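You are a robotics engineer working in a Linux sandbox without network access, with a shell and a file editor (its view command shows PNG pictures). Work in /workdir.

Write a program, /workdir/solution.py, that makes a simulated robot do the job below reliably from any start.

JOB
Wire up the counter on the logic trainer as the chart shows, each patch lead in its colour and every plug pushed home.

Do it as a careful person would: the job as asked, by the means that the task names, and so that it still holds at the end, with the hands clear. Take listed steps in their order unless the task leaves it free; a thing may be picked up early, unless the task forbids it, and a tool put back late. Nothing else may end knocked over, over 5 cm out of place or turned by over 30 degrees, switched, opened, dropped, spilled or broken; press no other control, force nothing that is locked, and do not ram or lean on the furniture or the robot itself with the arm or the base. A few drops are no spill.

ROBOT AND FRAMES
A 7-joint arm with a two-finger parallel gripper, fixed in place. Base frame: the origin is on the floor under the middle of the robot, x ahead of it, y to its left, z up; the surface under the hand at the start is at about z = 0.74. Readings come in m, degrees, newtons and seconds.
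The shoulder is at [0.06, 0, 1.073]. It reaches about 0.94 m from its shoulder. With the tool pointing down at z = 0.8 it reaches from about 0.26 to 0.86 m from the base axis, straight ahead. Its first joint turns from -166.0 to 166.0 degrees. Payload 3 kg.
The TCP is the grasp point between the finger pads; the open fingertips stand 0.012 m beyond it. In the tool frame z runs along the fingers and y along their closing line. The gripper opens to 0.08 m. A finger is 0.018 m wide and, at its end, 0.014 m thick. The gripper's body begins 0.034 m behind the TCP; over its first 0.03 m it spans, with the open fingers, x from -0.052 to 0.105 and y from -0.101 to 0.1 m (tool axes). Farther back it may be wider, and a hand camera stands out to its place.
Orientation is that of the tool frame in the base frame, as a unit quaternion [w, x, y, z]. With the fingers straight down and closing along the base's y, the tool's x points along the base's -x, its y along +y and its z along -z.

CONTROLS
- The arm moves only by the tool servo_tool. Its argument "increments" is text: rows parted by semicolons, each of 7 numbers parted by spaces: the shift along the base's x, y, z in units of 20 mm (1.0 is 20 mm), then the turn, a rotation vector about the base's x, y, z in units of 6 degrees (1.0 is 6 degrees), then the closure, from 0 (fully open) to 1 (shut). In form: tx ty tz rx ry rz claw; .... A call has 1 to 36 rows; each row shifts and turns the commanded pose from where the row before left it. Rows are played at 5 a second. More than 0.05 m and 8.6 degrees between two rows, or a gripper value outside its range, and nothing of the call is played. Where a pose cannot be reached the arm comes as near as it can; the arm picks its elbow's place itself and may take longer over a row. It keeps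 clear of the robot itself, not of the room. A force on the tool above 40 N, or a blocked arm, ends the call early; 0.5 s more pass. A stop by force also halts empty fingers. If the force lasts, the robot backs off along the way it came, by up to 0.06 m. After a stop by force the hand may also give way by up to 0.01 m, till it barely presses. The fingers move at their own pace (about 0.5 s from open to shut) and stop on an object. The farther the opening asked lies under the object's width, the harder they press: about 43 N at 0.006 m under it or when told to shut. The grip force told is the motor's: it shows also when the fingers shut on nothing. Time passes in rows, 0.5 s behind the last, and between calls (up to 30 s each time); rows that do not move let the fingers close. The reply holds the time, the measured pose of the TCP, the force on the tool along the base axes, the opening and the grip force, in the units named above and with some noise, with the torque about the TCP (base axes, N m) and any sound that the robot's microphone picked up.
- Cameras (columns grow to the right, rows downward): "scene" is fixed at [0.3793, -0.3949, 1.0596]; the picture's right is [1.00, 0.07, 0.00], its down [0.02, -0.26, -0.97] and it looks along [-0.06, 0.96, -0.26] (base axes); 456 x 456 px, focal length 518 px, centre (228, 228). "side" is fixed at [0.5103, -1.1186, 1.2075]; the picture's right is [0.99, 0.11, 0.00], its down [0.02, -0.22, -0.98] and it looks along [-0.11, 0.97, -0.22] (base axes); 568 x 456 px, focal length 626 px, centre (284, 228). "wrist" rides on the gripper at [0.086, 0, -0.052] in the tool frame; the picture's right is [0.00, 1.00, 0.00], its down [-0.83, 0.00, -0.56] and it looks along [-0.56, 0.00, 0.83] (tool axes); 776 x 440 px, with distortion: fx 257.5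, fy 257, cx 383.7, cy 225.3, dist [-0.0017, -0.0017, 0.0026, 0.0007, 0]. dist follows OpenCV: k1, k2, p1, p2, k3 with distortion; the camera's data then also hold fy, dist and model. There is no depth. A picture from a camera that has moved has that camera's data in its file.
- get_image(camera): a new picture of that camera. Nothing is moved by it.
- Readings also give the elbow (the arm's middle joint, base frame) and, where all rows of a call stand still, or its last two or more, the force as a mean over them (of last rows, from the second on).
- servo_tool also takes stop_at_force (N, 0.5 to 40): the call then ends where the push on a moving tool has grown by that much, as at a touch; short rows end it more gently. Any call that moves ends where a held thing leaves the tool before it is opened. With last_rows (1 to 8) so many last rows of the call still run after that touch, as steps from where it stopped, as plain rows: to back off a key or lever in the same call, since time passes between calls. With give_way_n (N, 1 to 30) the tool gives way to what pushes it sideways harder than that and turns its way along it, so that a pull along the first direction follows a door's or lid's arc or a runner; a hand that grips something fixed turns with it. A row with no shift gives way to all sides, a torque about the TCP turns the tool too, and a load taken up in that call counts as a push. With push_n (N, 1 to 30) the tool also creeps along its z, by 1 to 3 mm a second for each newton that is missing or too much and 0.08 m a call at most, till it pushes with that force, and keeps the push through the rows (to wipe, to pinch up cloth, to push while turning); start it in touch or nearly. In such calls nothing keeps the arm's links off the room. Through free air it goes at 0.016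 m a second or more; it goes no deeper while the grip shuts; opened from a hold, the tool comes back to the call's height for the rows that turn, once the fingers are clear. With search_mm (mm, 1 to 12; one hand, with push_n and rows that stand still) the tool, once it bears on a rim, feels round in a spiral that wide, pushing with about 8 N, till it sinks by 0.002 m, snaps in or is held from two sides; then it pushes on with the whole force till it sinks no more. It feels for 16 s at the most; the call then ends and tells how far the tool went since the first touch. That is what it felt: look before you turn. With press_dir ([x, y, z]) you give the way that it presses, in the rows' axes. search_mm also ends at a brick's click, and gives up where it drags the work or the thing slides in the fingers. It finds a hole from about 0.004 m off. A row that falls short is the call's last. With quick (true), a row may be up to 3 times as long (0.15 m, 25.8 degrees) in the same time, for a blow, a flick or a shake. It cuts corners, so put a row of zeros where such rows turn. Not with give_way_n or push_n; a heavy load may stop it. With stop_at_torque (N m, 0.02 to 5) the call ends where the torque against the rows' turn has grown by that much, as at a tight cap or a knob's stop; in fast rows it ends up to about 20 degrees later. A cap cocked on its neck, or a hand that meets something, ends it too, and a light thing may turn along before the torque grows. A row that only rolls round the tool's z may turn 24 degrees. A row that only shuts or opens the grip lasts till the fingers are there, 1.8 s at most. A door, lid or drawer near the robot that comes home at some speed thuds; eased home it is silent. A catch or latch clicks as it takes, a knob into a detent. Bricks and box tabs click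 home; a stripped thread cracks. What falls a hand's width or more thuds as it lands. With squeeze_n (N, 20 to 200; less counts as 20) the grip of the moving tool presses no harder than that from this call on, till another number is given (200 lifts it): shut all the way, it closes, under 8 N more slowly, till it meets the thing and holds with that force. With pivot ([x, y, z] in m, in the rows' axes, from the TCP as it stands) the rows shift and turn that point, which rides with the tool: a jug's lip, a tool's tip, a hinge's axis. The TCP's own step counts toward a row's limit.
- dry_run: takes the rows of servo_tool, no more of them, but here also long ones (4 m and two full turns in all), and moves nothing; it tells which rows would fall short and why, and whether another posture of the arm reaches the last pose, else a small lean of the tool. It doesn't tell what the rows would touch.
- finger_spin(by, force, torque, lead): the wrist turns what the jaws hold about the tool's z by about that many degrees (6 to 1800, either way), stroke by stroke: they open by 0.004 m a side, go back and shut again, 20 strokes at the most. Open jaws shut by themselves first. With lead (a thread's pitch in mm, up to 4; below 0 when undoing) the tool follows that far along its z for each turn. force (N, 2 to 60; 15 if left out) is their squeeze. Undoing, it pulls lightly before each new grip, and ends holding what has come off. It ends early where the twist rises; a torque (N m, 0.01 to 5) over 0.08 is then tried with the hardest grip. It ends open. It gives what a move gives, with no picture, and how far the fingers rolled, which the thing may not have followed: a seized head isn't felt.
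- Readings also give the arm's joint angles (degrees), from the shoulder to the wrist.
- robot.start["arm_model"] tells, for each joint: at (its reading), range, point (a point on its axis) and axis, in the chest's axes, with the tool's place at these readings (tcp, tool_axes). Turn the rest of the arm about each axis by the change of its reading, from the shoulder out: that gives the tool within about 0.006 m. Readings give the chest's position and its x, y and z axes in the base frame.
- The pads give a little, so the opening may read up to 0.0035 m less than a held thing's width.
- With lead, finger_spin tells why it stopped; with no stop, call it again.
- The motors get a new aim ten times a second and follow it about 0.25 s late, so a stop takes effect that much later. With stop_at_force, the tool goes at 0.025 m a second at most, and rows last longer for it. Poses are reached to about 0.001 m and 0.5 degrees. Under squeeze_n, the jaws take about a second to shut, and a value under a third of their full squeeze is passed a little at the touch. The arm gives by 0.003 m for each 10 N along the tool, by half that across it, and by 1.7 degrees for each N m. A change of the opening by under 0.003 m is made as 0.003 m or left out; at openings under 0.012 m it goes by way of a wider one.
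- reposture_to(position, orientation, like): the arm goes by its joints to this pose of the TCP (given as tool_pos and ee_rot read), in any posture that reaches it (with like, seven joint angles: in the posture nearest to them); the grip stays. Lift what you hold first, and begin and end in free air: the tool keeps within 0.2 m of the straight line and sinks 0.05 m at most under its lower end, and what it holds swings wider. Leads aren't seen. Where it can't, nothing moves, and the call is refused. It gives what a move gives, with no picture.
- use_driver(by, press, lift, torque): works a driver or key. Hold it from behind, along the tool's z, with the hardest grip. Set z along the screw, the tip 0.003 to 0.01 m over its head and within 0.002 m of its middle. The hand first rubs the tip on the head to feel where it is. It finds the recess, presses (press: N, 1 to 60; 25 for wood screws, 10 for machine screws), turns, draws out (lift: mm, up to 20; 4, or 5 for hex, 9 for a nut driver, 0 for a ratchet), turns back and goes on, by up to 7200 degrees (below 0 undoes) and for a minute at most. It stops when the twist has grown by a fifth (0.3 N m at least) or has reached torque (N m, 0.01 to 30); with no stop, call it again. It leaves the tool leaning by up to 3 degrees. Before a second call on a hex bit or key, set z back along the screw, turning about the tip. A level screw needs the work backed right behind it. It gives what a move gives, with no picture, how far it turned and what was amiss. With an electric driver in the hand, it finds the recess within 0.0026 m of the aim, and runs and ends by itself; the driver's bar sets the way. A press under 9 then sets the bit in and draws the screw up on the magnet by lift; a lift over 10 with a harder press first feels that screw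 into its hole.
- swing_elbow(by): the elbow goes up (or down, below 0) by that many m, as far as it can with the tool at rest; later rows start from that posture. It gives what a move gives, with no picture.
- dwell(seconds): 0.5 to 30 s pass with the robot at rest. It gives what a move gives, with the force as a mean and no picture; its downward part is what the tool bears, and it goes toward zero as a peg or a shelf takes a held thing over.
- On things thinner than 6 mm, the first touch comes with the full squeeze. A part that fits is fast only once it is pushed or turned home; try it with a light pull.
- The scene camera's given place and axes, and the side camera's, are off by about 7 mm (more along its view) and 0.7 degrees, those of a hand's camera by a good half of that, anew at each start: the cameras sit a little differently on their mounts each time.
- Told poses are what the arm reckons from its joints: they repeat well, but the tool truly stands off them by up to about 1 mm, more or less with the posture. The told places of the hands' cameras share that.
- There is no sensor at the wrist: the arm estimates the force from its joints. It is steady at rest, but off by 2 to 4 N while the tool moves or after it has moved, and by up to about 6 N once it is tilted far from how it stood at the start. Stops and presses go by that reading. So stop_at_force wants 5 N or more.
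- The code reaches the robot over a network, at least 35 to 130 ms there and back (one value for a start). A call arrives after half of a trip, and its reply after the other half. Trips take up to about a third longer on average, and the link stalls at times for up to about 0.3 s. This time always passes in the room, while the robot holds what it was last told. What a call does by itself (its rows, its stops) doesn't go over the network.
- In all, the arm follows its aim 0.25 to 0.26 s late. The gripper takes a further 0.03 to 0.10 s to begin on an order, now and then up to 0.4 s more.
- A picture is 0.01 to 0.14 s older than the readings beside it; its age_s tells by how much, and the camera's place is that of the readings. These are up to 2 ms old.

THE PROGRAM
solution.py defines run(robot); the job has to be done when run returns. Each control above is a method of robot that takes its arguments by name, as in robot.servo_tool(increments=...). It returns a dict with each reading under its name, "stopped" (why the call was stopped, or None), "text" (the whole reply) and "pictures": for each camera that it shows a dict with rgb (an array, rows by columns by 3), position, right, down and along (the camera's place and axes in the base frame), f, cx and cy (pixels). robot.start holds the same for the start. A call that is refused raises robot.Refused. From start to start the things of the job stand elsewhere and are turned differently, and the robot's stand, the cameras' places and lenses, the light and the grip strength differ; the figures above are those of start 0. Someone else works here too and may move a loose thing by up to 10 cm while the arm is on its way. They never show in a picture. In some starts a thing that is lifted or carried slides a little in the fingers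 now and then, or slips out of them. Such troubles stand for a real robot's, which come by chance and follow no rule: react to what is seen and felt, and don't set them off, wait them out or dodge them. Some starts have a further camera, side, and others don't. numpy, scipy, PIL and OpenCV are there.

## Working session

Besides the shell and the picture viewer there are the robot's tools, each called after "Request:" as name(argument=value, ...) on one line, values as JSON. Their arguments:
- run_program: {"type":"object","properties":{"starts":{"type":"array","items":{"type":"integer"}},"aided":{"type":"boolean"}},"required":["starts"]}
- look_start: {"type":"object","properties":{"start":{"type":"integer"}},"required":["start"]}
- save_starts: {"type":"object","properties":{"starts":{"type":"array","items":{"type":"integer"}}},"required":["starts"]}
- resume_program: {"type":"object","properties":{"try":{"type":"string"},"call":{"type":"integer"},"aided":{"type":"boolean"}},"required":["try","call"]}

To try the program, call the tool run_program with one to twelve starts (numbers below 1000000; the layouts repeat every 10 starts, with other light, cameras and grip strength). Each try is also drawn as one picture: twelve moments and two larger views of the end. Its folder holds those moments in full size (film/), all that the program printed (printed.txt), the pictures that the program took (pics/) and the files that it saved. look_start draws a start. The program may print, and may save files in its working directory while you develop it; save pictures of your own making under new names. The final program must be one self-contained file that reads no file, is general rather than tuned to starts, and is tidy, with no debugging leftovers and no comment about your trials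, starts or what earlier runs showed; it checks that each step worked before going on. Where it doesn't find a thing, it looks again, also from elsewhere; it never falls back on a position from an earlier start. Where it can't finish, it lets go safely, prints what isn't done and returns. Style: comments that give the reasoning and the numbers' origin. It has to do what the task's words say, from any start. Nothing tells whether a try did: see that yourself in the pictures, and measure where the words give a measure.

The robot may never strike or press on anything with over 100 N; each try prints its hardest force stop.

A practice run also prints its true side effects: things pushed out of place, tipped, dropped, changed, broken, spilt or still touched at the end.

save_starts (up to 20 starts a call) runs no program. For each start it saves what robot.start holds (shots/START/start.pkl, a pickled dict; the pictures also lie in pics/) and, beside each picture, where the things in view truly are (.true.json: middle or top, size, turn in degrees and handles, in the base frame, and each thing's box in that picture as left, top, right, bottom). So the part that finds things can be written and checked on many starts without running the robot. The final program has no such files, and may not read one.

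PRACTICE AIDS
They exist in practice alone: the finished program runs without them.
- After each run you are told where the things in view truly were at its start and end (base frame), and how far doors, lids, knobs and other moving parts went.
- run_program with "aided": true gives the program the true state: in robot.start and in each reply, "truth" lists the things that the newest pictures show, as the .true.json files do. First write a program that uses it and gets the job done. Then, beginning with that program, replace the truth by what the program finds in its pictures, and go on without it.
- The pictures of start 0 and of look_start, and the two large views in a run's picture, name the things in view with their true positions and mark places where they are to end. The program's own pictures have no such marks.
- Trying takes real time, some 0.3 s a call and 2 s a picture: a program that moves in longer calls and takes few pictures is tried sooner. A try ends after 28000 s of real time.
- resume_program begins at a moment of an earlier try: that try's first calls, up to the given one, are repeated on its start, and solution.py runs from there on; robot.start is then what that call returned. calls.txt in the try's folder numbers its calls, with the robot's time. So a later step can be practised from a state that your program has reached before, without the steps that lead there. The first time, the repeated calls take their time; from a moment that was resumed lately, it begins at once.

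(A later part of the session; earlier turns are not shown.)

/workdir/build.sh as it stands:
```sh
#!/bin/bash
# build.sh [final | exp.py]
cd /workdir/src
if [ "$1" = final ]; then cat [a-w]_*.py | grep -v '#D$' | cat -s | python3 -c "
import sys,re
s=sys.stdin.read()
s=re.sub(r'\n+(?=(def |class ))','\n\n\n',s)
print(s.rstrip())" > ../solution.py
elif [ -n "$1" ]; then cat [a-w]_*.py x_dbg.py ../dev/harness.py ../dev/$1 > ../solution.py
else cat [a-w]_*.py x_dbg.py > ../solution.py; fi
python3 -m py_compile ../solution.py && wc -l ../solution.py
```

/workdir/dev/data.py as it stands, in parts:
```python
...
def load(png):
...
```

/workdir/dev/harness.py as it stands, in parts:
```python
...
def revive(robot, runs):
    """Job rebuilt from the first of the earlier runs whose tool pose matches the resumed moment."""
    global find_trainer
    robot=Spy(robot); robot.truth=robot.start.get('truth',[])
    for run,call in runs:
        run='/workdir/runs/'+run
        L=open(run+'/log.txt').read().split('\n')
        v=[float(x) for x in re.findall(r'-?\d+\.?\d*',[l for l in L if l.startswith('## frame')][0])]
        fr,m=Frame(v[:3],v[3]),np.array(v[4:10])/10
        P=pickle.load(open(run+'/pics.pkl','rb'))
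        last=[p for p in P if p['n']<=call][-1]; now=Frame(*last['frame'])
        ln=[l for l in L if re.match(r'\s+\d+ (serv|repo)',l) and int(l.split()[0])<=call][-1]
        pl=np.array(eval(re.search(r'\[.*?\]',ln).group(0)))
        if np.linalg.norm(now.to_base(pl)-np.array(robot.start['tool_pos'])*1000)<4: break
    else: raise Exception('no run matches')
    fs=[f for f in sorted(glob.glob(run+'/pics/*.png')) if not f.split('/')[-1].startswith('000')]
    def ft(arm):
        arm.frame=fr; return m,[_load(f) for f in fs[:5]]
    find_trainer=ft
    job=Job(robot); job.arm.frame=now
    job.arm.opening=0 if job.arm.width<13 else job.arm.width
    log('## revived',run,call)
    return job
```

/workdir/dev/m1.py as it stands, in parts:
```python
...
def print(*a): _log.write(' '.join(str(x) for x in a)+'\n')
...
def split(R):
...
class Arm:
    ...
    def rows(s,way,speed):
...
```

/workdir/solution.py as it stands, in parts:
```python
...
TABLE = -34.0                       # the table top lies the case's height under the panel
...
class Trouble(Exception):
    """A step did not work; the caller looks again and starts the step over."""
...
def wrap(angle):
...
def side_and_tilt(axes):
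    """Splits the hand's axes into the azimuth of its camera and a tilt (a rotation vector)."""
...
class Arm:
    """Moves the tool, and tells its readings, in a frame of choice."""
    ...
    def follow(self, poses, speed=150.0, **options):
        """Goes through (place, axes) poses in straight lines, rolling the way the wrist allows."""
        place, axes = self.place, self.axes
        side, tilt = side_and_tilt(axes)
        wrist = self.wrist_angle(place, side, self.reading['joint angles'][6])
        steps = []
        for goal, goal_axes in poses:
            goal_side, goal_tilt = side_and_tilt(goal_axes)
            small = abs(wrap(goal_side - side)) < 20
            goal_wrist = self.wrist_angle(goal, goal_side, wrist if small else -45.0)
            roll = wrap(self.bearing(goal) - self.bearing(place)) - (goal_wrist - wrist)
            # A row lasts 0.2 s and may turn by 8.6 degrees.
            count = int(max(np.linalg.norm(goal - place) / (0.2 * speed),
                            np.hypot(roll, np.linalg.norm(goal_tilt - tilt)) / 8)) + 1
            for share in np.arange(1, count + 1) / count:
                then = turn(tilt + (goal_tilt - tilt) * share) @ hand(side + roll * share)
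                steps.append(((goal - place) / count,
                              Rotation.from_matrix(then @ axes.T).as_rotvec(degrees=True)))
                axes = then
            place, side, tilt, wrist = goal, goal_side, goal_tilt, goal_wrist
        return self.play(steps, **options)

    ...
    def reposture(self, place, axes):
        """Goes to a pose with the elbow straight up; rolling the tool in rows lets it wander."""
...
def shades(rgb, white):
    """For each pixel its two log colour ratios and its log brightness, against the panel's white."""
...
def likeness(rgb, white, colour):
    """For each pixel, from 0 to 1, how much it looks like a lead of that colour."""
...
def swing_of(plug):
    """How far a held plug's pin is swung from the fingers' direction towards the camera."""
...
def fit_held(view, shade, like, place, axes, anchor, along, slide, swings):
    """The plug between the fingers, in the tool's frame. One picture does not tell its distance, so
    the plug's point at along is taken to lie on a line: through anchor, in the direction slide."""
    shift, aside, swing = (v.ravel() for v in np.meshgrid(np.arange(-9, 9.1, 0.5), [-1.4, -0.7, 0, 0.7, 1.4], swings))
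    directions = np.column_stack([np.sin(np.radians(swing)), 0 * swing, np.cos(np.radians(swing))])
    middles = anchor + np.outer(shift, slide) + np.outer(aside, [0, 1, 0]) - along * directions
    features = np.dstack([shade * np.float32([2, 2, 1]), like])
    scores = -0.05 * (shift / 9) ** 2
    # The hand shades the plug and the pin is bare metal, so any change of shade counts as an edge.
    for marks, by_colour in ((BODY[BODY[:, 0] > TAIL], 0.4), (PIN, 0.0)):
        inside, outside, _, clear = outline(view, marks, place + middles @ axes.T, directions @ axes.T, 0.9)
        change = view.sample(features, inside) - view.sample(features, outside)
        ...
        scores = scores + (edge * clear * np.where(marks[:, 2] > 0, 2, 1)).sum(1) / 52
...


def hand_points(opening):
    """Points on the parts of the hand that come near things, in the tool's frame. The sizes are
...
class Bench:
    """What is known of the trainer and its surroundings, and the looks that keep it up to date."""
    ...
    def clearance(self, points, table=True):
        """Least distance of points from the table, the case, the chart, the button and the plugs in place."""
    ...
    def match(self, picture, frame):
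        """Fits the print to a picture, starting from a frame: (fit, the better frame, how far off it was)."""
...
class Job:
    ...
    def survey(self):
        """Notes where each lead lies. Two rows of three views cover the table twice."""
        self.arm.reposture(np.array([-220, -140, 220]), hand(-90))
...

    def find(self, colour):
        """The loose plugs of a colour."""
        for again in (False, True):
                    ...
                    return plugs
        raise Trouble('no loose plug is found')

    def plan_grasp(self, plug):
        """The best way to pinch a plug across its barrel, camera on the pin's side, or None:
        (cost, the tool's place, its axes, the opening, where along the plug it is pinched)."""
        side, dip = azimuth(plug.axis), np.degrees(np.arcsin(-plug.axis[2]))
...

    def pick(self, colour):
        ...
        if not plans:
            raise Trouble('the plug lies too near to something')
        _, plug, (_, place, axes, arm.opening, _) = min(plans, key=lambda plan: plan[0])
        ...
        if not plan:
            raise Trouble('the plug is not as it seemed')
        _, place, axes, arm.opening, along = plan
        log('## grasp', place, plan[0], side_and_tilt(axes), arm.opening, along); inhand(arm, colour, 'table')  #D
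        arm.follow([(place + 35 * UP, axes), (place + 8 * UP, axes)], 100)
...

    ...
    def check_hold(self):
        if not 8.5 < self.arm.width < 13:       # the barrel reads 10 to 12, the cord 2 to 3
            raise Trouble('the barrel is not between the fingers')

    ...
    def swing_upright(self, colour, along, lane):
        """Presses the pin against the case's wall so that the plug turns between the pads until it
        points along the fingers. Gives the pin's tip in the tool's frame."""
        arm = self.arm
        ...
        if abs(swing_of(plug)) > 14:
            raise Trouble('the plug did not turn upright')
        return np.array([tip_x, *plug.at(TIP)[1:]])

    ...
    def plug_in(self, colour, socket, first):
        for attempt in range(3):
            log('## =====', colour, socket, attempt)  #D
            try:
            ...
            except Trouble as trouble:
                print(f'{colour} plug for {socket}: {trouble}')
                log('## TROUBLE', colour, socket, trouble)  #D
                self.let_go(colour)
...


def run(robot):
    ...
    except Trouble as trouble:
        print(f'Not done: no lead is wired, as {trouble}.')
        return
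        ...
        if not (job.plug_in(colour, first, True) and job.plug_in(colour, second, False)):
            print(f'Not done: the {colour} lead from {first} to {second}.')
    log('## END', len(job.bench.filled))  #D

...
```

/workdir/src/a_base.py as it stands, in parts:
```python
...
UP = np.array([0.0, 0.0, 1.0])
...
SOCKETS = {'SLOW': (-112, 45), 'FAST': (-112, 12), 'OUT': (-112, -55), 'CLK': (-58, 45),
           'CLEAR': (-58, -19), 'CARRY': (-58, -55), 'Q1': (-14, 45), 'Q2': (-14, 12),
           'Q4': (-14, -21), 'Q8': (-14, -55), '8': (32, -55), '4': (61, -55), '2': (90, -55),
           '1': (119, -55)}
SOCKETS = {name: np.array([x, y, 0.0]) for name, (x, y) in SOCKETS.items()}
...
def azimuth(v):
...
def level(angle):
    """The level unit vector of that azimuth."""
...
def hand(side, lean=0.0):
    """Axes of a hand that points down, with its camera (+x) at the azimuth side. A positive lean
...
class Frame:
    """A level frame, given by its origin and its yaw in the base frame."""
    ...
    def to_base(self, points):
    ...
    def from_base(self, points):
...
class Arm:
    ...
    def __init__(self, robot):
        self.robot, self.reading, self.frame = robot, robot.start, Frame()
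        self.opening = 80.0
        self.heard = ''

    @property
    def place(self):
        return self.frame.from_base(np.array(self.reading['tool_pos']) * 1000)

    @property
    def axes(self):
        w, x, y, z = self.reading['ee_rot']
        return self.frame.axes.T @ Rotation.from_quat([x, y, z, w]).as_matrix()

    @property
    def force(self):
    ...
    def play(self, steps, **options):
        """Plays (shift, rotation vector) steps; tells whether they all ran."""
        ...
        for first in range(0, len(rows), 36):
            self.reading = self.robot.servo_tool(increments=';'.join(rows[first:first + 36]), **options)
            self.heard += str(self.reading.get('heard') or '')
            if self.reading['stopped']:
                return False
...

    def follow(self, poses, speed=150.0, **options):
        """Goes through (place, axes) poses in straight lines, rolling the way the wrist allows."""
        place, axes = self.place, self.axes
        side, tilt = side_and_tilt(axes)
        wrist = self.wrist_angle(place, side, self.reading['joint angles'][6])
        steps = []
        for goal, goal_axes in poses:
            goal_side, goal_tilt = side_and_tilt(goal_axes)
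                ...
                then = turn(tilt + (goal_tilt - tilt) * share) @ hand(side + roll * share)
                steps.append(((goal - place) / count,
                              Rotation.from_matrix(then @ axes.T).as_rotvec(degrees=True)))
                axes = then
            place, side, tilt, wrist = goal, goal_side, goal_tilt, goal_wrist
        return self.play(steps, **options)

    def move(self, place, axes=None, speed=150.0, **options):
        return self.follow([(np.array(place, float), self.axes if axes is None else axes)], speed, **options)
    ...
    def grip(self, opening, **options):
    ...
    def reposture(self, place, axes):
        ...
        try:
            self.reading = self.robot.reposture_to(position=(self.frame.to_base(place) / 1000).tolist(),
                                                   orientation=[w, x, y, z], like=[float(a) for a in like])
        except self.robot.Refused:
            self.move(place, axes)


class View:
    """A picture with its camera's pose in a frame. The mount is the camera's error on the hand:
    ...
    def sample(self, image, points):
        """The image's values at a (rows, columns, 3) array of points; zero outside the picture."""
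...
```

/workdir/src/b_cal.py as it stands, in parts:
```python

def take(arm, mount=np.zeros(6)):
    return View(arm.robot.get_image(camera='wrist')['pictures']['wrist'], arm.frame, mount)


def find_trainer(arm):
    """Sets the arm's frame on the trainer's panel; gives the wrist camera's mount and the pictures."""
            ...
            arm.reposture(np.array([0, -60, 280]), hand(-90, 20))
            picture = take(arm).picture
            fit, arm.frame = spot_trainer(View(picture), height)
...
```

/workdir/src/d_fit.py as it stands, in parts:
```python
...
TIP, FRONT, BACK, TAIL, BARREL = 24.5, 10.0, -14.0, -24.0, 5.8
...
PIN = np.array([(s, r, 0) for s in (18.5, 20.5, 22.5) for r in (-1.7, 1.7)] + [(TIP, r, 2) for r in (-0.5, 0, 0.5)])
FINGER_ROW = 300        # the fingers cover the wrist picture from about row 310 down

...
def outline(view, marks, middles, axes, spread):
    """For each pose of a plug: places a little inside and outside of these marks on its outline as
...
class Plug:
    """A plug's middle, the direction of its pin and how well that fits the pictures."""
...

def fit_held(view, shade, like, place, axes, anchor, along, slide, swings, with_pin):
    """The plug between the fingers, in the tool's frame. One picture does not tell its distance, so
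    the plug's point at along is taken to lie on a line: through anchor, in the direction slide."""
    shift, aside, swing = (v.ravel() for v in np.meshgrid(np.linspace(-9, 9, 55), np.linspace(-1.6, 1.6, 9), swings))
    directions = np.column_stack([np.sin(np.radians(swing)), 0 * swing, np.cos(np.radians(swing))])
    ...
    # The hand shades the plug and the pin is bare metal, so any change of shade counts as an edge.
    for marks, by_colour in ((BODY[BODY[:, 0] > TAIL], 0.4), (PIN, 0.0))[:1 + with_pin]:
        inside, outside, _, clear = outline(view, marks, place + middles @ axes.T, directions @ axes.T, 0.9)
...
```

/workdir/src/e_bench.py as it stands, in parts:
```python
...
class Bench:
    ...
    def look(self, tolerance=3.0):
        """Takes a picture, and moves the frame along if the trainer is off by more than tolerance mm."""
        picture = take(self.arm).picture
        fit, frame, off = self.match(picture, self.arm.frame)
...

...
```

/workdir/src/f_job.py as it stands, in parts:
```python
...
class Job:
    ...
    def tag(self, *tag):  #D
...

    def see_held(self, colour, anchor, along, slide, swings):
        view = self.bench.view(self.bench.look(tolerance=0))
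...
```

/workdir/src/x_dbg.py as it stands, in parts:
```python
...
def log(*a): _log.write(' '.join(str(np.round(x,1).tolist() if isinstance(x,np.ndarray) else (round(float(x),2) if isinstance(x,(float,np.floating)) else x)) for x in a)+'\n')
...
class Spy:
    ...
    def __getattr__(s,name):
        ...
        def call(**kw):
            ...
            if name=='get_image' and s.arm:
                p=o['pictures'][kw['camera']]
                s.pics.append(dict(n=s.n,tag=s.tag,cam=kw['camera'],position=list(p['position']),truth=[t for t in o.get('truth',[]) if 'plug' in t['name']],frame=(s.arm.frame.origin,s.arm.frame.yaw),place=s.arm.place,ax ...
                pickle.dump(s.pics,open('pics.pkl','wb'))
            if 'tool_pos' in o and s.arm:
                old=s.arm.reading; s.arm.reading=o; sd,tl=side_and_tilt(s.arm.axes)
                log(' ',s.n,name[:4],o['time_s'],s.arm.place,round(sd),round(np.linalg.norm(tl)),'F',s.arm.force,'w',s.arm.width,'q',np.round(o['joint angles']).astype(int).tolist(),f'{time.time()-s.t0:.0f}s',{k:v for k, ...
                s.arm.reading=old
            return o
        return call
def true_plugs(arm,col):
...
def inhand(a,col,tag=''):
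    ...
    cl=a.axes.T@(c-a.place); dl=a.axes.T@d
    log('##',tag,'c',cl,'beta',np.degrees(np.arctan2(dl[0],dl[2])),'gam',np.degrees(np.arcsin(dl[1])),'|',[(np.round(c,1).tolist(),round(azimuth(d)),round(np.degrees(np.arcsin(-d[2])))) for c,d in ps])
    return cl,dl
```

```bash
cd /workdir && python3 - <<'E'
s=open('src/a_base.py').read()
s=s.replace('''        self.robot, self.reading, self.frame = robot, robot.start, Frame()
        self.opening = 80.0
        self.heard = ''

    @property
    def place(self):
        return self.frame.from_base(np.array(self.reading['tool_pos']) * 1000)

    @property
    def axes(self):
        w, x, y, z = self.reading['ee_rot']
        return self.frame.axes.T @ Rotation.from_quat([x, y, z, w]).as_matrix()
''','''        self.robot, self.frame = robot, Frame()
        self.opening, self.heard = 80.0, ''
        self.note(robot.start)
        camera = View(robot.start['pictures']['wrist'])
        self.camera = ((camera.place - self.place) @ self.axes, camera.axes @ self.axes)    # in the tool's frame

    def note(self, reading):
        w, x, y, z = reading['ee_rot']
        self.reading = reading
        self.pose = (np.array(reading['tool_pos']) * 1000, Rotation.from_quat([x, y, z, w]).as_matrix())
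        self.heard += str(reading.get('heard') or '')

    def picture(self):
        """A new wrist picture. The arm settles by a millimetre after a call, so its pose is taken
        anew from the camera's."""
        picture = self.robot.get_image(camera='wrist')['pictures']['wrist']
        camera = View(picture)
        axes = camera.axes.T @ self.camera[1]
        self.pose = (camera.place - axes @ self.camera[0], axes)
        return picture

    @property
    def place(self):
        return self.frame.from_base(self.pose[0])

    @property
    def axes(self):
        return self.frame.axes.T @ self.pose[1]
''')
s=s.replace('''            self.reading = self.robot.servo_tool(increments=';'.join(rows[first:first + 36]), **options)
            self.heard += str(self.reading.get('heard') or '')
''','''            self.note(self.robot.servo_tool(increments=';'.join(rows[first:first + 36]), **options))
''')
s=s.replace('''            self.reading = self.robot.reposture_to(position=(self.frame.to_base(place) / 1000).tolist(),
                                                   orientation=[w, x, y, z], like=[float(a) for a in like])
''','''            self.note(self.robot.reposture_to(position=(self.frame.to_base(place) / 1000).tolist(),
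                                              orientation=[w, x, y, z], like=[float(a) for a in like]))
''')
s=s.replace('''    def follow(self, poses, speed=150.0, **options):
        """Goes through (place, axes) poses in straight lines, rolling the way the wrist allows."""
''','''    def follow(self, poses, speed=150.0, ease=1, rest=0, **options):
        """Goes through (place, axes) poses in straight lines, rolling the way the wrist allows.
        Each shift is spread over ease rows, and rest rows of standing still come last."""
''')
s=s.replace('''        steps = []
        for goal, goal_axes in poses:''','''        shifts, spins = [], []
        for goal, goal_axes in poses:''')
s=s.replace('''                steps.append(((goal - place) / count,
                              Rotation.from_matrix(then @ axes.T).as_rotvec(degrees=True)))
''','''                shifts.append((goal - place) / count)
                spins.append(Rotation.from_matrix(then @ axes.T).as_rotvec(degrees=True))
''')
s=s.replace('''        return self.play(steps, **options)

    def move''','''        shifts = np.transpose([np.convolve(column, [1 / ease] * ease + [0] * rest) for column in np.transpose(shifts)])
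        return self.play(itertools.zip_longest(shifts, spins, fillvalue=np.zeros(3)), **options)

    def move''')
open('src/a_base.py','w').write(s)
s=open('src/b_cal.py').read()
a=s.index('def take'); b=s.index('def find_trainer')
s=s[:a]+s[b:]
s=s.replace('take(arm).picture','arm.picture()')
open('src/b_cal.py','w').write(s)
s=open('src/e_bench.py').read()
s=s.replace('take(self.arm).picture','self.arm.picture()')
open('src/e_bench.py','w').write(s)
s=open('src/x_dbg.py').read()
s=s.replace("""                p=o['pictures'][kw['camera']]
""","""                p=o['pictures'][kw['camera']]
""")
s=s.replace("old=s.arm.reading; s.arm.reading=o;","old=s.arm.reading,s.arm.pose,s.arm.heard; s.arm.note(o);").replace("                s.arm.reading=old\n","                s.arm.reading,s.arm.pose,s.arm.heard=old\n")
a=s.index("    log('##',tag,'c',cl")
s=s[:a]+"""    log('##',tag,'c',cl,'tilt',round(np.degrees(np.arccos(np.clip(dl[2],-1,1)))),'|',[(np.round(c).astype(int).tolist(),round(azimuth(d)),round(np.degrees(np.arcsin(-d[2])))) for c,d in ps])
    return cl,dl
def scene(a,col,tag):
    a.robot.tag=(col,tag); a.robot.get_image(camera='scene'); inhand(a,col,tag)
"""
open('src/x_dbg.py','w').write(s)

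s=open('src/d_fit.py').read()
s=s.replace("slide, swings, with_pin):","slide, swings):").replace("(PIN, 0.0))[:1 + with_pin]:","(PIN, 0.0)):")
s=s.replace("np.meshgrid(np.linspace(-9, 9, 55), np.linspace(-1.6, 1.6, 9), swings)","np.meshgrid(np.arange(-9, 9.1, 0.5), [-0.7, 0, 0.7], swings)")
s=s.replace("FINGER_ROW = 300","""NOSE = np.array([(s, side * r, face) for side in (1, -1) for s, r, face in
                 [(s, BARREL, 0) for s in (-2, 1, 4, 7)] + [(FRONT, r, 1) for r in np.arange(2, 5.1, 0.5)]])
FINGER_ROW = 300""")
s+='''

def fit_nose(view, place, axes, plug, slide):
    """An upright plug in the tool's frame, moved sideways and in the direction slide till the front
    of its barrel fits the picture. That edge shows against any ground, and repeats to 0.2 mm."""
    shift, aside = (v.ravel() for v in np.meshgrid(np.arange(-7, 7, 0.1), np.arange(-1.8, 1.9, 0.15)))
    middles = plug.middle * [1, 0, 1] + np.outer(shift, slide) + np.outer(aside, [0, 1, 0])
    inside, outside, _, _ = outline(view, NOSE, place + middles @ axes.T, np.tile(axes @ plug.axis, (len(shift), 1)), 0.9)
    image = cv2.GaussianBlur(view.rgb.astype(np.float32), (0, 0), 0.8)
    scores = np.sqrt(np.linalg.norm(view.sample(image, inside) - view.sample(image, outside), axis=2)).mean(1)
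    return Plug(middles[scores.argmax()], plug.axis, scores.max())
'''
open('src/d_fit.py','w').write(s)
E
cat > dev/x2.py <<'E'
def run(robot):
    job=revive(robot,[('011_start21',129)]); arm=job.arm; col='green'; bench=job.bench
    job.tag(col,'x')
    edge=np.array([100,-85,0.]); inward=level(90); axes=hand(90)
    off=edge-11*inward
    arm.follow([(off+arm.place[2]*UP,axes),(off-2*inward+16*UP,axes),(off+16*UP,axes)],60)
    felt=not arm.shift(14*inward,3.5,stop_at_force=9)
    at=arm.pose
    bench.look(0); inhand(arm,col,'pressed')
    arm.follow([(arm.place-8*inward,axes),(arm.place-20*inward+60*UP,axes)],90,rest=1)
    view=bench.view(bench.look(0)); inhand(arm,col,'upright')
    x=(edge-arm.frame.from_base(at[0]))@inward-BARREL
    plug=fit_nose(view,arm.place,arm.axes,Plug(np.array([x,0,20.]),UP),UP); log('## plug',felt,plug.middle,plug.fit)
    axes=hand(-120); S=SOCKETS['Q4']
    over=S-axes@plug.at(TIP)
    arm.move(np.r_[arm.place[:2],over[2]+70],axes)
    arm.follow([(over+70*UP,axes),(over+12*UP,axes)],90,rest=1)
    view=bench.view(bench.look(0)); inhand(arm,col,'hover')
    p2=fit_nose(view,arm.place,arm.axes,plug,UP); log('## plug',p2.middle,p2.fit)
    over=S-axes@plug.at(TIP)
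    def st(t):
        job.bench.look(); ps=true_plugs(arm,col); c,d=min(ps,key=lambda q:np.linalg.norm(q[0]-arm.place))
        log('##',t,arm.heard,'hand',(arm.place-over)@arm.axes,'F',arm.force@arm.axes,'c',(c-S)@arm.axes*[1,1,-1],'tilt',np.degrees(np.arccos(-d[2])),arm.reading['stopped'])
    arm.move(over+2*UP,axes,30); st('2')
    for k in range(14):
        arm.shift(-2*UP,8); st('step')
        if arm.heard: break
    arm.shift(8*UP,20); arm.grip(18); arm.shift(60*UP)
E
./build.sh x2.py
```

```text
993 ../solution.py
```

Request:
resume_program(try="011_start21", call=129, aided=true)

```text
start 21: the program crashed; ended at 228 s after 0 calls; force stops 0; side effects: lt green a is still touched; lt green lead is still touched; picture: runs/015_start21/film.png
truly, at the start (base frame, m): white patch lead middle [0.509, 0.35, 0.742]; white patch plug middle [0.418, 0.332, 0.746], turned -68.0 degrees; white patch plug middle [0.431, 0.298, 0.746], turned -68.0 degrees; black patch lead middle [0.266, 0.75, 0.742]; black patch plug middle [0.174, 0.748, 0.746], turned -77.0 degrees; black patch plug middle [0.181, 0.713, 0.746], turned -78.0 degrees; red patch lead middle [0.163, 0.77, 0.742]; red patch plug middle [0.071, 0.759, 0.746], turned -74.0 degrees; red patch plug middle [0.081, 0.724, 0.746], turned -74.0 degrees; yellow patch lead middle [0.557, 0.477, 0.742]; yellow patch plug middle [0.47, 0.445, 0.746], turned -59.0 degrees; yellow patch plug middle [0.488, 0.415, 0.746], turned -59.0 degrees; green patch lead middle [0.09, 0.648, 0.742]; green patch plug middle [0.133, 0.566, 0.746], turned 39.0 degrees; green patch plug middle [0.161, 0.589, 0.746], turned 39.0 degrees; blue patch lead middle [0.321, 0.392, 0.742]
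truly, at the end (base frame, m): white patch lead middle [0.509, 0.35, 0.742]; white patch plug middle [0.418, 0.332, 0.746], turned -68.0 degrees; white patch plug middle [0.431, 0.298, 0.746], turned -68.0 degrees; black patch plug middle [0.173, 0.748, 0.746], turned -77.0 degrees; black patch plug middle [0.181, 0.713, 0.746], turned -78.0 degrees; red patch lead middle [0.163, 0.77, 0.742]; red patch plug middle [0.071, 0.759, 0.746], turned -74.0 degrees; red patch plug middle [0.081, 0.724, 0.746], turned -74.0 degrees; yellow patch lead middle [0.557, 0.477, 0.742]; yellow patch plug middle [0.47, 0.445, 0.746], turned -59.0 degrees; yellow patch plug middle [0.488, 0.415, 0.746], turned -59.0 degrees; green patch lead middle [0.286, 0.512, 0.844]; green patch plug middle [0.334, 0.477, 0.789], turned 96.0 degrees; green patch plug middle [0.338, 0.528, 0.786], turned 89.0 degrees; blue patch lead middle [0.301, 0.483, 0.748]; blue patch plug middle [0.254, 0.51, 0.751], turned -57.0 degrees
Traceback (most recent call last):
  File "solution.py", line 967, in run
    job=revive(robot,[('011_start21',129)]); arm=job.arm; col='green'; bench=job.bench
  File "solution.py", line 962, in revive
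    job=Job(robot); job.arm.frame=now
  File "solution.py", line 655, in __init__
    self.arm = Arm(robot)
               ~~~^^^^^^^
  File "solution.py", line 86, in __init__
    camera = View(robot.start['pictures']['wrist'])
                  ~~~~~~~~~~~~~~~~~~~~~~~^^^^^^^^^
KeyError: 'wrist'
```

```bash
cd /workdir; grep -E '##|stop_at' runs/015_start21/log.txt | cut -c1-190
```

```text
(no output)
```

```bash
cd /workdir && python3 - <<'E'
s=open('dev/harness.py').read()
s=s.replace("    robot=Spy(robot); robot.truth=robot.start.get('truth',[])\n","    start=robot.dwell(seconds=0.5); start['pictures']=robot.get_image(camera='wrist')['pictures']\n    robot=Spy(robot); robot.start=start; robot.truth=start.get('truth',[])\n")
open('dev/harness.py','w').write(s)
E
./build.sh x2.py
```

```text
994 ../solution.py
```

Request:
resume_program(try="011_start21", call=129, aided=true)

```text
start 21: the program ran to its end; ended at 268 s after 39 calls; force stops 0; side effects: none; picture: runs/016_start21/film.png
truly, at the start (base frame, m): white patch lead middle [0.509, 0.35, 0.742]; white patch plug middle [0.418, 0.332, 0.746], turned -68.0 degrees; white patch plug middle [0.431, 0.298, 0.746], turned -68.0 degrees; black patch lead middle [0.266, 0.75, 0.742]; black patch plug middle [0.174, 0.748, 0.746], turned -77.0 degrees; black patch plug middle [0.181, 0.713, 0.746], turned -78.0 degrees; red patch lead middle [0.163, 0.77, 0.742]; red patch plug middle [0.071, 0.759, 0.746], turned -74.0 degrees; red patch plug middle [0.081, 0.724, 0.746], turned -74.0 degrees; yellow patch lead middle [0.557, 0.477, 0.742]; yellow patch plug middle [0.47, 0.445, 0.746], turned -59.0 degrees; yellow patch plug middle [0.488, 0.415, 0.746], turned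 -59.0 degrees; green patch lead middle [0.09, 0.648, 0.742]; green patch plug middle [0.133, 0.566, 0.746], turned 39.0 degrees; green patch plug middle [0.161, 0.589, 0.746], turned 39.0 degrees; blue patch lead middle [0.321, 0.392, 0.742]
truly, at the end (base frame, m): white patch lead middle [0.509, 0.35, 0.742]; white patch plug middle [0.418, 0.332, 0.746], turned -68.0 degrees; white patch plug middle [0.431, 0.298, 0.746], turned -68.0 degrees; black patch lead middle [0.266, 0.751, 0.742]; black patch plug middle [0.173, 0.748, 0.746], turned -77.0 degrees; black patch plug middle [0.181, 0.713, 0.746], turned -78.0 degrees; red patch lead middle [0.163, 0.77, 0.742]; red patch plug middle [0.071, 0.759, 0.746], turned -74.0 degrees; red patch plug middle [0.081, 0.724, 0.746], turned -74.0 degrees; yellow patch lead middle [0.557, 0.477, 0.742]; yellow patch plug middle [0.47, 0.445, 0.746], turned -59.0 degrees; yellow patch plug middle [0.488, 0.415, 0.746], turned -59.0 degrees; green patch lead middle [0.368, 0.588, 0.828]; green patch plug middle [0.322, 0.609, 0.786], turned -115.0 degrees; green patch plug middle [0.338, 0.528, 0.785], turned 88.0 degrees; blue patch lead middle [0.302, 0.483, 0.748]
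```

```bash
cd /workdir; grep -E '##|stop_at' runs/016_start21/log.txt | cut -c1-190
```

```text
## frame [347.8, 609.3, 773.9] -54.5 mount [39.5, 17.4, 26.2, -3.0, -2.2, 0.9] chart [14.0, 153.0]
## revived /workdir/runs/011_start21 129
  2 serv 234.7 [101.0, -87.8, 15.8] 90 0 F [0.5, -1.5, 0.4] w 10.6 q [48, 30, 11, 126, -12, 26, -147] 24s {'stop_at_force': 9} {'stopped': "stopped in row 18: the force on the tool changed b
## pressed c [-2.0, -0.6, 20.9] tilt 0 | [([101, -90, -5], 0, 90), ([60, -55, 12], 0, 90)]
## upright c [-2.1, -0.5, 21.0] tilt 1 | [([100, -109, 55], 60, 89), ([60, -55, 12], 0, 90)]
## plug True [-3.2, 0.1, 23.3] 5.17
## hover c [-1.9, 0.4, 21.1] tilt 1 | [([-15, -21, 39], -149, 89), ([61, -55, 12], 0, 90)]
## plug [-3.2, 0.1, 23.2] 10.06
## 2  hand [0.0, -0.1, -2.4] F [0.9, -0.9, 0.1] c [1.7, 0.4, 29.1] tilt 1.0 None
## step  hand [0.3, -0.4, 0.1] F [0.3, -0.7, 0.3] c [1.7, 0.4, 27.1] tilt 1.0 None
## step  hand [0.2, -0.1, 1.3] F [0.8, -0.9, -0.1] c [1.7, 0.4, 25.1] tilt 1.0 None
## step  hand [-0.3, -0.1, 2.2] F [-0.1, -1.9, -3.3] c [1.6, 0.4, 25.1] tilt 1.0 None
## step  hand [-0.4, -0.2, 4.6] F [-1.8, -1.9, -2.3] c [0.6, 0.3, 22.1] tilt 1.0 None
## step  hand [-1.0, -0.1, 5.6] F [0.8, -2.2, -4.7] c [0.7, 0.3, 21.1] tilt 1.0 None
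## step  hand [-0.8, -0.1, 8.2] F [1.4, -2.3, -4.3] c [0.7, 0.3, 19.1] tilt 1.0 None
## step  hand [-0.9, -0.1, 8.8] F [1.8, -2.6, -5.6] c [0.7, 0.3, 18.1] tilt 1.0 None
## step  hand [-0.6, -0.3, 9.7] F [0.8, -2.5, -8.5] c [0.6, 0.3, 17.1] tilt 1.0 None
## step  hand [-0.7, -0.1, 10.2] F [0.4, -2.8, -11.1] c [0.6, 0.3, 17.1] tilt 0.0 None
## step  hand [-1.0, 0.2, 10.5] F [1.3, -4.2, -13.7] c [0.6, 0.3, 16.1] tilt 0.0 None
## step  hand [-1.0, 0.6, 11.6] F [1.8, -5.1, -16.8] c [0.6, 0.3, 15.1] tilt 1.0 None
## step snap hand [-1.1, 0.5, 15.4] F [0.7, -2.5, -12.3] c [0.6, 0.3, 12.1] tilt 1.0 None
```

```bash
cd /workdir && cat > src/f_job.py <<'E'


# The chart: colour, first socket, second socket. Then where the second plug is laid down meanwhile,
# on the free mat and with its cord nearly straight, and the azimuth in which that cord is led off.
# The order clears each of these places before it is needed.
LEADS = [('green', '4', 'Q4', (-100, -165), 30), ('blue', '8', 'Q8', (-110, -165), 30),
         ('yellow', '2', 'Q2', (-72, -165), 30), ('red', '1', 'Q1', (-60, -165), 30),
         ('white', 'CLK', 'SLOW', (-87, -163), 115), ('black', 'OUT', 'CLEAR', (-275, -160), 25)]
# Where the camera points at each socket, so that the fingers pass between the neighbours and the
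# hand stays clear of the chart.
SIDES = {'8': 45, '4': 45, '2': 45, '1': 45, 'OUT': -20, 'SLOW': -65,
         'Q8': -120, 'Q4': -120, 'Q2': -118, 'Q1': -115, 'CLK': -65, 'CLEAR': -60}
# Where on the case's top edge each plug is swung upright, and which way the camera points there. The
# camera comes down over the panel, so its lane has to be free; and with the lead's first plug to
# the left of the lane the cord does not wind round a finger.
LANES = {'4': (100, -85, 90), 'Q4': (100, -85, 90), '8': (100, -85, 90), 'Q8': (100, -85, 90),
         '2': (128, -85, 90), 'Q2': (128, -85, 90), '1': (128, -85, 90), 'Q1': (140, -12, 180),
         'CLK': (-140, -12, 0), 'SLOW': (-140, -12, 0), 'OUT': (-72, -85, 90), 'CLEAR': (-72, -85, 90)}
GRIP = np.array([-0.5, 0.0, 7.0])       # where the barrel is pinched, in the tool's frame
LOW = 70.0                              # the tool's height while it draws a lead over the table
STILL = [(np.zeros(3), np.zeros(3))]


class Job:
    def __init__(self, robot):
        self.arm = Arm(robot)
        robot.arm = self.arm  #D
        self.bench = Bench(self.arm)
        self.hints = {}     # colour: where its loose plug was last seen or laid
        log('## frame', self.arm.frame.origin, self.arm.frame.yaw, 'mount', self.bench.mount * 10, 'chart', np.array(self.bench.chart) * [100, 1])  #D

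    def loose_plugs(self, pictures, colour, middle, reach):
        views = [self.bench.view(picture) for picture in pictures]
        likes = [likeness(view.rgb, self.bench.white, colour) for view in views]
        plugs = [plug for plug in find_plugs(views, likes, middle, reach)
                 if self.bench.clearance(plug.middle[None], table=False) > 1 and plug.fit > 0.3]
        log('   plugs', colour, [(round(float(p.fit), 2), np.round(p.middle).astype(int).tolist(), round(azimuth(p.axis)), round(np.degrees(np.arcsin(-p.axis[2])))) for p in plugs[:4]])  #D
        return [plug for plug in plugs if plug.fit > 0.45]

    def look_from(self, places, lean=0.0):
        pictures = []
        for place in places:
            self.arm.move(place, hand(-90, lean), 200)
            pictures.append(self.bench.look())
        return pictures

    def survey(self):
        """Notes where each lead lies. Two rows of three views cover the table twice."""
        self.arm.reposture(np.array([-220, -140, 220]), hand(-90))
        pictures = self.look_from([(x, y, 220) for x, y in ((-220, -140), (0, -140), (200, -140), (200, 10), (0, 10), (-220, 10))])
        for colour, _, second, _, _ in LEADS:
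            plugs = self.loose_plugs(pictures, colour, np.array([-30, -50, 0]), 400) if second not in self.bench.filled else []
            self.hints[colour] = plugs[0].middle if plugs else None

    def find(self, colour):
        """The loose plugs of a colour."""
        for again in (False, True):
            if again or self.hints.get(colour) is None:
                self.survey()
            spot = self.hints[colour]
            if spot is not None:
                over = np.array([np.clip(spot[0], -270, 270), min(spot[1], 30), 165])
                self.arm.move(np.r_[self.arm.place[:2], max(self.arm.place[2], 150)], speed=200)
                self.arm.reposture(over + [-55, -15, 0], hand(-90))
                pictures = [self.bench.look()] + self.look_from([over + [55, 15, 0]])
                plugs = self.loose_plugs(pictures, colour, spot, 150)
                if plugs:
                    return [plug for plug in plugs if plug.fit > plugs[0].fit - 0.2]
        raise Trouble('no loose plug is found')

    def plan_grasp(self, plug):
        """The best way to pinch a plug across its barrel, camera on the pin's side, or None:
        (cost, the tool's place, its axes, the opening, where along the plug it is pinched)."""
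        side, dip = azimuth(plug.axis), np.degrees(np.arcsin(-plug.axis[2]))
        plans = []
        for along, lean, opening in itertools.product((-12, -9, -6), (0, 10, -10, 20, -20), (24, 18)):
            axes = hand(side, lean)
            fingers, rest = (points @ axes.T for points in hand_points(opening))
            place = plug.at(along) - axes @ GRIP
            rise = max(0, TABLE + 1.5 - (place + fingers)[:, 2].min())      # the fingertips just clear the table
            place = place + rise * UP
            gap = min(min(self.bench.clearance(place + back * UP + fingers, table=False) + 2,
                          self.bench.clearance(place + back * UP + rest)) for back in (0, 15, 35))
            if gap > 2.5 and rise < 4.5:
                cost = (along + 12) / 2 + abs(dip + lean - 20) / 25 + abs(lean) / 10 + (24 - opening) / 6 + rise / 2 + 12 / gap
                plans.append((cost, place, axes, opening, along))
        return min(plans, key=lambda plan: plan[0], default=None)

    def pick(self, colour):
        """Picks up a loose plug of that colour; gives where along it the fingers pinch, and its swing."""
        arm = self.arm
        self.tag(colour, 'find')  #D
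        plugs = self.find(colour)
        plans = [(plan[0] - 5 * plug.fit, plug, plan) for plug in plugs for plan in [self.plan_grasp(plug)] if plan]
        if not plans:
            raise Trouble('the plug lies too near to something')
        _, plug, (_, place, axes, arm.opening, _) = min(plans, key=lambda plan: plan[0])
        self.hints[colour] = plug.middle
        # Two near views fix the plug to a millimetre, and show that it is still there.
        self.tag(colour, 'near')  #D
        level_hand = hand(azimuth(plug.axis))
        aside = level_hand[:, 1] * (45 if level_hand[:, 1] @ place > 0 else -45)
        arm.reposture(np.r_[(place + aside)[:2], 110], level_hand)
        pictures = [self.bench.look()]
        arm.move(np.r_[(place - 15 * level_hand[:, 0])[:2], 55], level_hand)
        pictures.append(self.bench.look())
        plugs = [other for other in self.loose_plugs(pictures, colour, plug.middle, 30)
                 if np.linalg.norm(other.middle - plug.middle) < 12 and other.axis @ plug.axis > 0.8]
        plan = plugs and self.plan_grasp(plugs[0])
        if not plan:
            raise Trouble('the plug is not as it seemed')
        _, place, axes, arm.opening, along = plan
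        log('## grasp', place, plan[0], np.round(side_and_tilt(axes)[0]), np.round(np.linalg.norm(side_and_tilt(axes)[1])), arm.opening, along); inhand(arm, colour, 'table')  #D
        arm.follow([(place + 35 * UP, axes), (place + 8 * UP, axes)], 100)
        arm.move(place, axes, 25)
        arm.grip(0, squeeze_n=20)       # light enough for the barrel to turn between the pads
        self.check_hold()
        arm.move(np.r_[place[:2], LOW], level_hand, 100)
        return along, swing_of(Plug(GRIP, plugs[0].axis @ axes))

    def tag(self, *tag):  #D
        self.arm.robot.tag = tag  #D

    def check_hold(self):
        if not 8.5 < self.arm.width < 13:       # the barrel reads 10 to 12, the cord 2 to 3
            raise Trouble('the barrel is not between the fingers')

    def lay(self, colour, rest, heading):
        """Lifts the whole lead over everything and lays its other plug down, pin trailing."""
        arm, way, axes = self.arm, level(heading), hand(heading)
        rest = np.array([*rest, 0.0])
        # The lead hangs 290 mm down and swings once a second; easing each move over that time
        # leaves it hanging still.
        arm.move(np.r_[arm.place[:2], 370], speed=130, ease=5)
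        arm.move(rest - 22 * way + 370 * UP, axes, 130, ease=5)
        self.check_hold()
        scene(arm, colour, 'hang')  #D
        arm.follow([(rest + ahead * way + height * UP, axes) for ahead, height in
                    ((-22, 275), (-10, 247), (95, 232), (175, 165))], 80, ease=3)
        scene(arm, colour, 'laid')  #D
        self.hints[colour] = rest

    def swing_upright(self, colour, socket, along, swing):
        """Presses the pin against the case's wall so that the plug turns between the pads until it
        points nearly along the fingers."""
        arm = self.arm
        *edge, side = LANES[socket]
        edge, inward, length = np.array([*edge, 0.0]), level(side), TIP - along
        # The way there keeps in front of the case, and so off the plugs that are in place.
        goal, here = edge - 48 * inward + LOW * UP, arm.place
        corner = np.array([goal[0], min(here[1], goal[1]), here[2]])
        if side == 90 or here[2] > 2 * LOW:
            arm.move(goal, hand(side), 120)
        else:
            arm.follow([(corner, hand(90 if side == 180 else side)), (goal, hand(side))], 120)
        self.check_hold()
        self.tag(colour, 'before')  #D
        view = self.bench.view(self.bench.look(tolerance=0))
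        plug = fit_held(view, shades(view.rgb, self.bench.white), likeness(view.rgb, self.bench.white, colour),
                        arm.place, arm.axes, GRIP, along, [0.56, 0, 0.83], swing + np.arange(-20, 21, 2))
        log('   seen', plug.fit, 'prior', swing, 'beta', swing_of(plug), 'c', plug.middle); inhand(arm, colour, 'before')  #D
        # The arc begins beyond the largest likely swing, since a lower pin just meets the wall later.
        # The pin has to point down by some 20 degrees, or the wall would push it back instead; the
        # hand leans for that, by 23 degrees at most, where the camera comes near the panel.
        swing, pinch = max(swing, swing_of(plug)) + 2, plug.at(along) * [1, 0, 1]
        lean = -np.clip(swing - 70, 0, 23)
        poses = []
        for share in np.linspace(0, 1, 18):
            slant, late = np.radians((swing + lean) * (1 - share)), max(0, 2 * share - 1)
            axes = hand(side, lean * (1 - late))
            tip = edge + inward * (1 - 3 * late ** 2) - 12 * UP
            poses.append((tip - length * (inward * np.sin(slant) - UP * np.cos(slant)) - axes @ pinch, axes))
        first, axes = poses[0]
        arm.follow([(np.r_[(first - 12 * inward)[:2], LOW - 10], axes), (first - 6 * inward, axes)], 90)
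        if not arm.follow(poses, 30):
            arm.shift(30 * UP - 15 * inward)
            raise Trouble('the hand met something at the wall')
        arm.grip(0, squeeze_n=200)
        self.check_hold()

    def see_nose(self, plug):
        view = self.bench.view(self.bench.look(tolerance=0))
        return fit_nose(view, self.arm.place, self.arm.axes, plug, UP)

    def press_flat(self, colour, socket):
        """Presses the barrel flat against the wall; gives the plug in the tool's frame. A pin that
        leans by 4 degrees wedges in its socket, and this leaves it straight within one."""
        arm = self.arm
        *edge, side = LANES[socket]
        edge, inward, axes = np.array([*edge, 0.0]), level(side), hand(side)
        if arm.place[2] > LOW:
            arm.move(np.r_[(edge - 13 * inward)[:2], arm.place[2]], speed=100)
            arm.move(arm.place, axes)
        # At a height of 16 the fingertips clear the panel, and the pin the table, by 4 mm. The barrel
        # turns at 5 N until it lies flat, and then not before 14 N.
        arm.follow([(edge - out * inward + height * UP, axes) for out, height in ((12, arm.place[2]), (13, 24), (11, 16))], 60)
        felt = not arm.shift(15 * inward, 3.5, stop_at_force=9)
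        touch = arm.pose[0]
        arm.follow([(arm.place - 8 * inward, axes), (arm.place - 20 * inward + 60 * UP, axes)], 90, rest=1)
        self.check_hold()
        self.tag(colour, 'upright')  #D
        view = self.bench.view(self.bench.look(tolerance=0))       # the push may have slid the case
        offset = (edge - arm.frame.from_base(touch)) @ inward - BARREL + 0.5     # pads and barrel give a little
        plug = fit_nose(view, arm.place, arm.axes, Plug(np.array([offset, 0, 20]), UP), UP)
        log('   flat', felt, plug.middle, plug.fit); inhand(arm, colour, 'upright')  #D
        if not felt or abs(offset + 1) > 6:
            raise Trouble('the plug did not turn upright')
        return plug

    def insert(self, colour, socket, plug):
        """Pushes the upright plug home; if that fails, it is lifted out again and False is given."""
        arm, axes = self.arm, hand(SIDES[socket])
        aim = SOCKETS[socket] - axes @ plug.at(TIP)     # the tool's place when the tip is at the socket's mouth
        arm.move(np.r_[arm.place[:2], aim[2] + 70], axes)
        arm.follow([(aim + 70 * UP, axes), (aim + 12 * UP, axes)], 90, rest=1)
        self.check_hold()
        self.tag(colour, 'hover')  #D
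        seen = self.see_nose(plug)
        log('   hover', seen.middle - plug.middle, seen.fit); inhand(arm, colour, 'hover')  #D
        arm.heard = ''
        # A millimetre in the picture is a slide of as much, or a tilt of 3 degrees.
        if np.linalg.norm(seen.middle - plug.middle) < 1.0:
            # The mouth takes a pin that is 2 mm off. Sideways the picture is exact; the other way is felt for.
            for off in (0, 3, -3):
                arm.move(aim + off * axes[:, 0] + 4 * UP, axes, 30, rest=1)
                arm.shift(-12 * UP, 8, stop_at_force=7)
                log('   felt', off, 'depth', aim[2] - arm.place[2], 'hand', (arm.place - aim) @ axes)  #D
                if aim[2] - arm.place[2] > 3.5:
                    self.push(aim)
                    break
                arm.shift(5 * UP, 30)
        self.tag(colour, 'in'); self.bench.look(); inhand(arm, colour, 'in ' + arm.heard); log('   end', (arm.place - aim) @ axes)  #D
        arm.shift(UP * np.clip(0.4 * arm.force[2], 0, 14), 40)      # takes the strain out of the arm
        if 'snap' in arm.heard:
            self.bench.filled[socket] = colour
            arm.grip(18)
        arm.shift(30 * UP, 50)
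        arm.shift(60 * UP)
        scene(arm, colour, 'up')  #D
        return socket in self.bench.filled

    def push(self, aim):
        """Pushes on until the plug snaps home, rocking it between pushes in case it is wedged."""
        arm = self.arm
        for force, rock in ((24, 0), (30, 0), (30, 3.5), (30, -7)):
            if rock:
                arm.shift(UP * 0.4 * (arm.force[2] - 4), 40)
                arm.shift(rock * arm.axes[:, 0], 10)
            arm.play(STILL * 7, push_n=force, give_way_n=3, press_dir=[0, 0, -1])
            log('   pushed', force, rock, arm.heard, (arm.place - aim) @ arm.axes, 'F', arm.force @ arm.axes)  #D
            if 'snap' not in arm.heard and force == 30 and aim[2] - arm.place[2] > 9:
                arm.shift(-4 * UP, 8)       # 9 N more than the 30 that can be asked for
            if 'snap' in arm.heard or arm.place[2] < 21:      # lower, the fingers would reach the button
                return

    def let_go(self, colour, rest, heading):
        """Puts down whatever is held, pin outwards, on the free mat, and lifts the hand."""
        arm = self.arm
        if arm.opening == 0 and arm.width > 1:
            spot = np.array([*rest, 0.0]) + 30 * level(heading)
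            arm.move(np.r_[arm.place[:2], max(arm.place[2], 110)])
            arm.move(spot + arm.place[2] * UP, hand(heading + 180), 100)
            arm.move(spot + (TABLE + 55) * UP, speed=80)
            arm.shift(-30 * UP, 20, stop_at_force=6)
            self.hints[colour] = spot
        arm.grip(30)
        arm.move(np.r_[arm.place[:2], max(arm.place[2], 150)], speed=100)

    def plug_in(self, colour, socket, first, rest, heading):
        for attempt in range(3):
            log('## =====', colour, socket, attempt)  #D
            try:
                along, swing = self.pick(colour)
                if first:
                    self.lay(colour, rest, heading)
                self.swing_upright(colour, socket, along, swing)
                for _ in range(3):
                    if self.insert(colour, socket, self.press_flat(colour, socket)):
                        return True
                raise Trouble('the plug does not go home')
            except Trouble as trouble:
                print(f'{colour} plug for {socket}: {trouble}')
                log('## TROUBLE', colour, socket, trouble)  #D
                self.let_go(colour, rest, heading)
        return False


def run(robot):
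    robot = Spy(robot)  #D
    try:
        job = Job(robot)
    except Trouble as trouble:
        print(f'Not done: no lead is wired, as {trouble}.')
        return
    for colour, first, second, rest, heading in LEADS:
        if not (job.plug_in(colour, first, True, rest, heading) and job.plug_in(colour, second, False, rest, heading)):
            print(f'Not done: the {colour} lead from {first} to {second}.')
    log('## END', len(job.bench.filled))  #D
E
./build.sh && cat > dev/fake.py <<'E'
# dry test of the motion code with a stub robot: checks row limits and argument ranges
import sys,os; os.makedirs('/tmp/fk',exist_ok=True); os.chdir('/tmp/fk')
import numpy as np, json, glob, cv2
src=open('/workdir/solution.py').read(); exec(compile(src,'solution.py','exec'))
pic=json.load(open('/workdir/start0/pics/000_wrist.json')); pic['rgb']=cv2.imread('/workdir/start0/pics/000_wrist.png')[:,:,::-1].copy()
class R:
    class Refused(Exception): pass
    def __init__(s):
        s.p=np.array([0.3612,0.3239,1.0817]); s.R=Rotation.from_quat([0,1,0,0]); s.t=0; s.w=.08; s.q7=47
        s.start=s.out(); s.start['pictures']={'wrist':pic}; s.off=(np.array(pic['position'])-s.p)@s.R.as_matrix(); s.M=np.array([pic['right'],pic['down'],pic['along']])@s.R.as_matrix()
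    def out(s,**k):
        x,y,z,w=s.R.as_quat(); return dict(tool_pos=s.p.tolist(),ee_rot=[w,x,y,z],ft_force=[0,0,0],width=s.w,stopped=None,time_s=round(s.t,1),**{'joint angles':[0]*6+[s.q7]})|k
    def servo_tool(s,increments,**k):
        rows=np.array([[float(v) for v in r.split()] for r in increments.split(';')]); assert 1<=len(rows)<=36
        assert k.get('push_n',1)<=30
        for r in rows:
            assert np.linalg.norm(r[:3])<2.5 and np.linalg.norm(r[3:6])*6<8.6,r
            b=azimuth(s.p-[.06,0,0]); s.p=s.p+r[:3]*.02; s.R=Rotation.from_rotvec(r[3:6]*6,degrees=True)*s.R; s.w=max(.0108,.08*(1-r[6])); s.t+=.2
            s.q7+=wrap(azimuth(s.p-[.06,0,0])-b)-r[5]*6
        s.t+=.5
        if k.get('stop_at_force')==9: s.p-=rows[:,:3].sum(0)*.02*.45; return s.out(stopped='force')
        return s.out(heard='snap') if 'push_n' in k else s.out()
    def reposture_to(s,position,orientation,like):
        s.p=np.array(position); w,x,y,z=orientation; s.R=Rotation.from_quat([x,y,z,w]); s.q7=like[6]; s.t+=4; return s.out()
    def get_image(s,camera):
        A=s.M@s.R.as_matrix().T
        return {'pictures':{camera:pic|dict(position=(s.p+s.R.as_matrix()@s.off).tolist(),right=A[0],down=A[1],along=A[2])}}
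def find_trainer(arm):
    arm.frame=Frame([350,550,774],-48); return np.zeros(6),[pic]
Bench.look=lambda s,tolerance=3: s.arm.picture()
def find_plugs(views,likes,middle,reach): return [Plug(np.array([-100,-165,-28.]),level(-150),.9)]
fit_nose=lambda v,p,a,plug,s: plug
run(R())
E
python3 dev/fake.py; tail -1 /tmp/fk/log.txt; grep -c . /tmp/fk/log.txt; python3 - <<'E'
import re
on=False
for l in open('/tmp/fk/log.txt'):
    if '===== red Q1' in l or '===== white CLK' in l: on=True
    if '===== white SLOW' in l: break
    m=re.match(r'\s+(\d+) (\w+) (\S+) (\[.*?\]) (\S+) (\S+) .* q \[.*, (\S+)\]',l)
    if on and m: print(*m.groups()[2:],end=' | ')
print(l)
E
```

```text
964 ../solution.py
## END 12
539
417.8 [120.8, -53.2, 150.0] 45 0 -125 | 421.8 [-115.0, -180.0, 165.0] -90 0 39 | 422.9 [-5.0, -150.0, 165.0] -90 0 27 | 426.9 [-67.5, -198.2, 110.0] -150 0 96 | 428.0 [-77.0, -151.8, 55.0] -150 0 94 | 429.5 [-90.0, -159.2, -12.5] -150 0 96 | 430.4 [-90.0, -159.3, -20.5] -150 0 96 | 431.1 [-90.0, -159.3, -20.5] -150 0 96 | 432.6 [-90.0, -159.3, 70.0] -150 0 96 | 440.3 [188.0, -137.6, 70.0] 50 0 -137 | 446.6 [188.0, -12.0, 70.0] -180 0 93 | 448.3 [177.0, -12.0, 10.7] 180 22 94 | 452.6 [143.7, -12.0, 34.8] 180 0 97 | 453.3 [143.7, -12.0, 34.8] 180 0 97 | 454.4 [151.0, -12.0, 16.0] 180 0 96 | 459.3 [142.8, -12.0, 16.0] 180 0 98 | 461.0 [162.8, -12.0, 76.0] 180 0 96 | 463.3 [162.8, -12.0, 114.5] -115 0 31 | 467.0 [-15.1, 42.7, 56.5] -115 0 46 | 468.1 [-15.1, 42.7, 48.5] -115 0 46 | 470.2 [-15.1, 42.7, 36.5] -115 0 46 | 472.1 [-15.1, 42.7, 36.5] -115 0 -1 | 472.8 [-15.1, 42.7, 36.5] -115 0 46 | 473.5 [-15.1, 42.7, 36.5] -115 0 46 | 474.8 [-15.1, 42.7, 66.5] -115 0 46 | 476.1 [-15.1, 42.7, 126.5] -115 0 46 | 476.8 [-15.1, 42.7, 150.0] -115 0 46 | 480.8 [-155.0, -180.0, 165.0] -90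 0 42 | 481.9 [-45.0, -150.0, 165.0] -90 0 31 | 485.9 [-67.5, -198.2, 110.0] -150 0 96 | 487.0 [-77.0, -151.8, 55.0] -150 0 94 | 488.5 [-90.0, -159.2, -12.5] -150 0 96 | 489.4 [-90.0, -159.3, -20.5] -150 0 96 | 490.1 [-90.0, -159.3, -20.5] -150 0 96 | 491.6 [-90.0, -159.3, 70.0] -150 0 96 | 495.3 [-90.0, -159.3, 370.0] -150 0 96 | 503.0 [-77.9, -182.5, 370.0] 115 0 -169 | 503.9 [-77.7, -182.9, 370.0] 115 0 -169 | 509.2 [-161.0, -4.4, 165.0] 115 0 -172 | 512.7 [-188.0, -12.0, 70.0] 0 0 -55 | 514.4 [-177.0, -12.0, 10.7] 0 22 -56 | 518.5 [-143.7, -12.0, 34.8] 0 0 -58 | 519.2 [-143.7, -12.0, 34.8] 0 0 -58 | 520.3 [-151.0, -12.0, 16.0] 0 0 -57 | 525.2 [-142.8, -12.0, 16.0] 0 0 -58 | 526.9 [-162.8, -12.0, 76.0] 0 0 -57 | 529.2 [-162.8, -12.0, 114.5] -65 0 8 | 532.1 [-56.9, 42.7, 56.5] -65 0 -2 | 533.2 [-56.9, 42.7, 48.5] -65 0 -2 | 535.3 [-56.9, 42.7, 36.5] -65 0 -2 | 537.2 [-56.9, 42.7, 36.5] -65 0 -1 | 537.9 [-56.9, 42.7, 36.5] -65 0 -2 | 538.6 [-56.9, 42.7, 36.5] -65 0 -2 | 539.9 [-56.9, 42.7, 66.5] -65 0 -2 | 541.2 [-56.9, 42.7, 126.5] -65 0 -2 | ## ===== white SLOW 0
```

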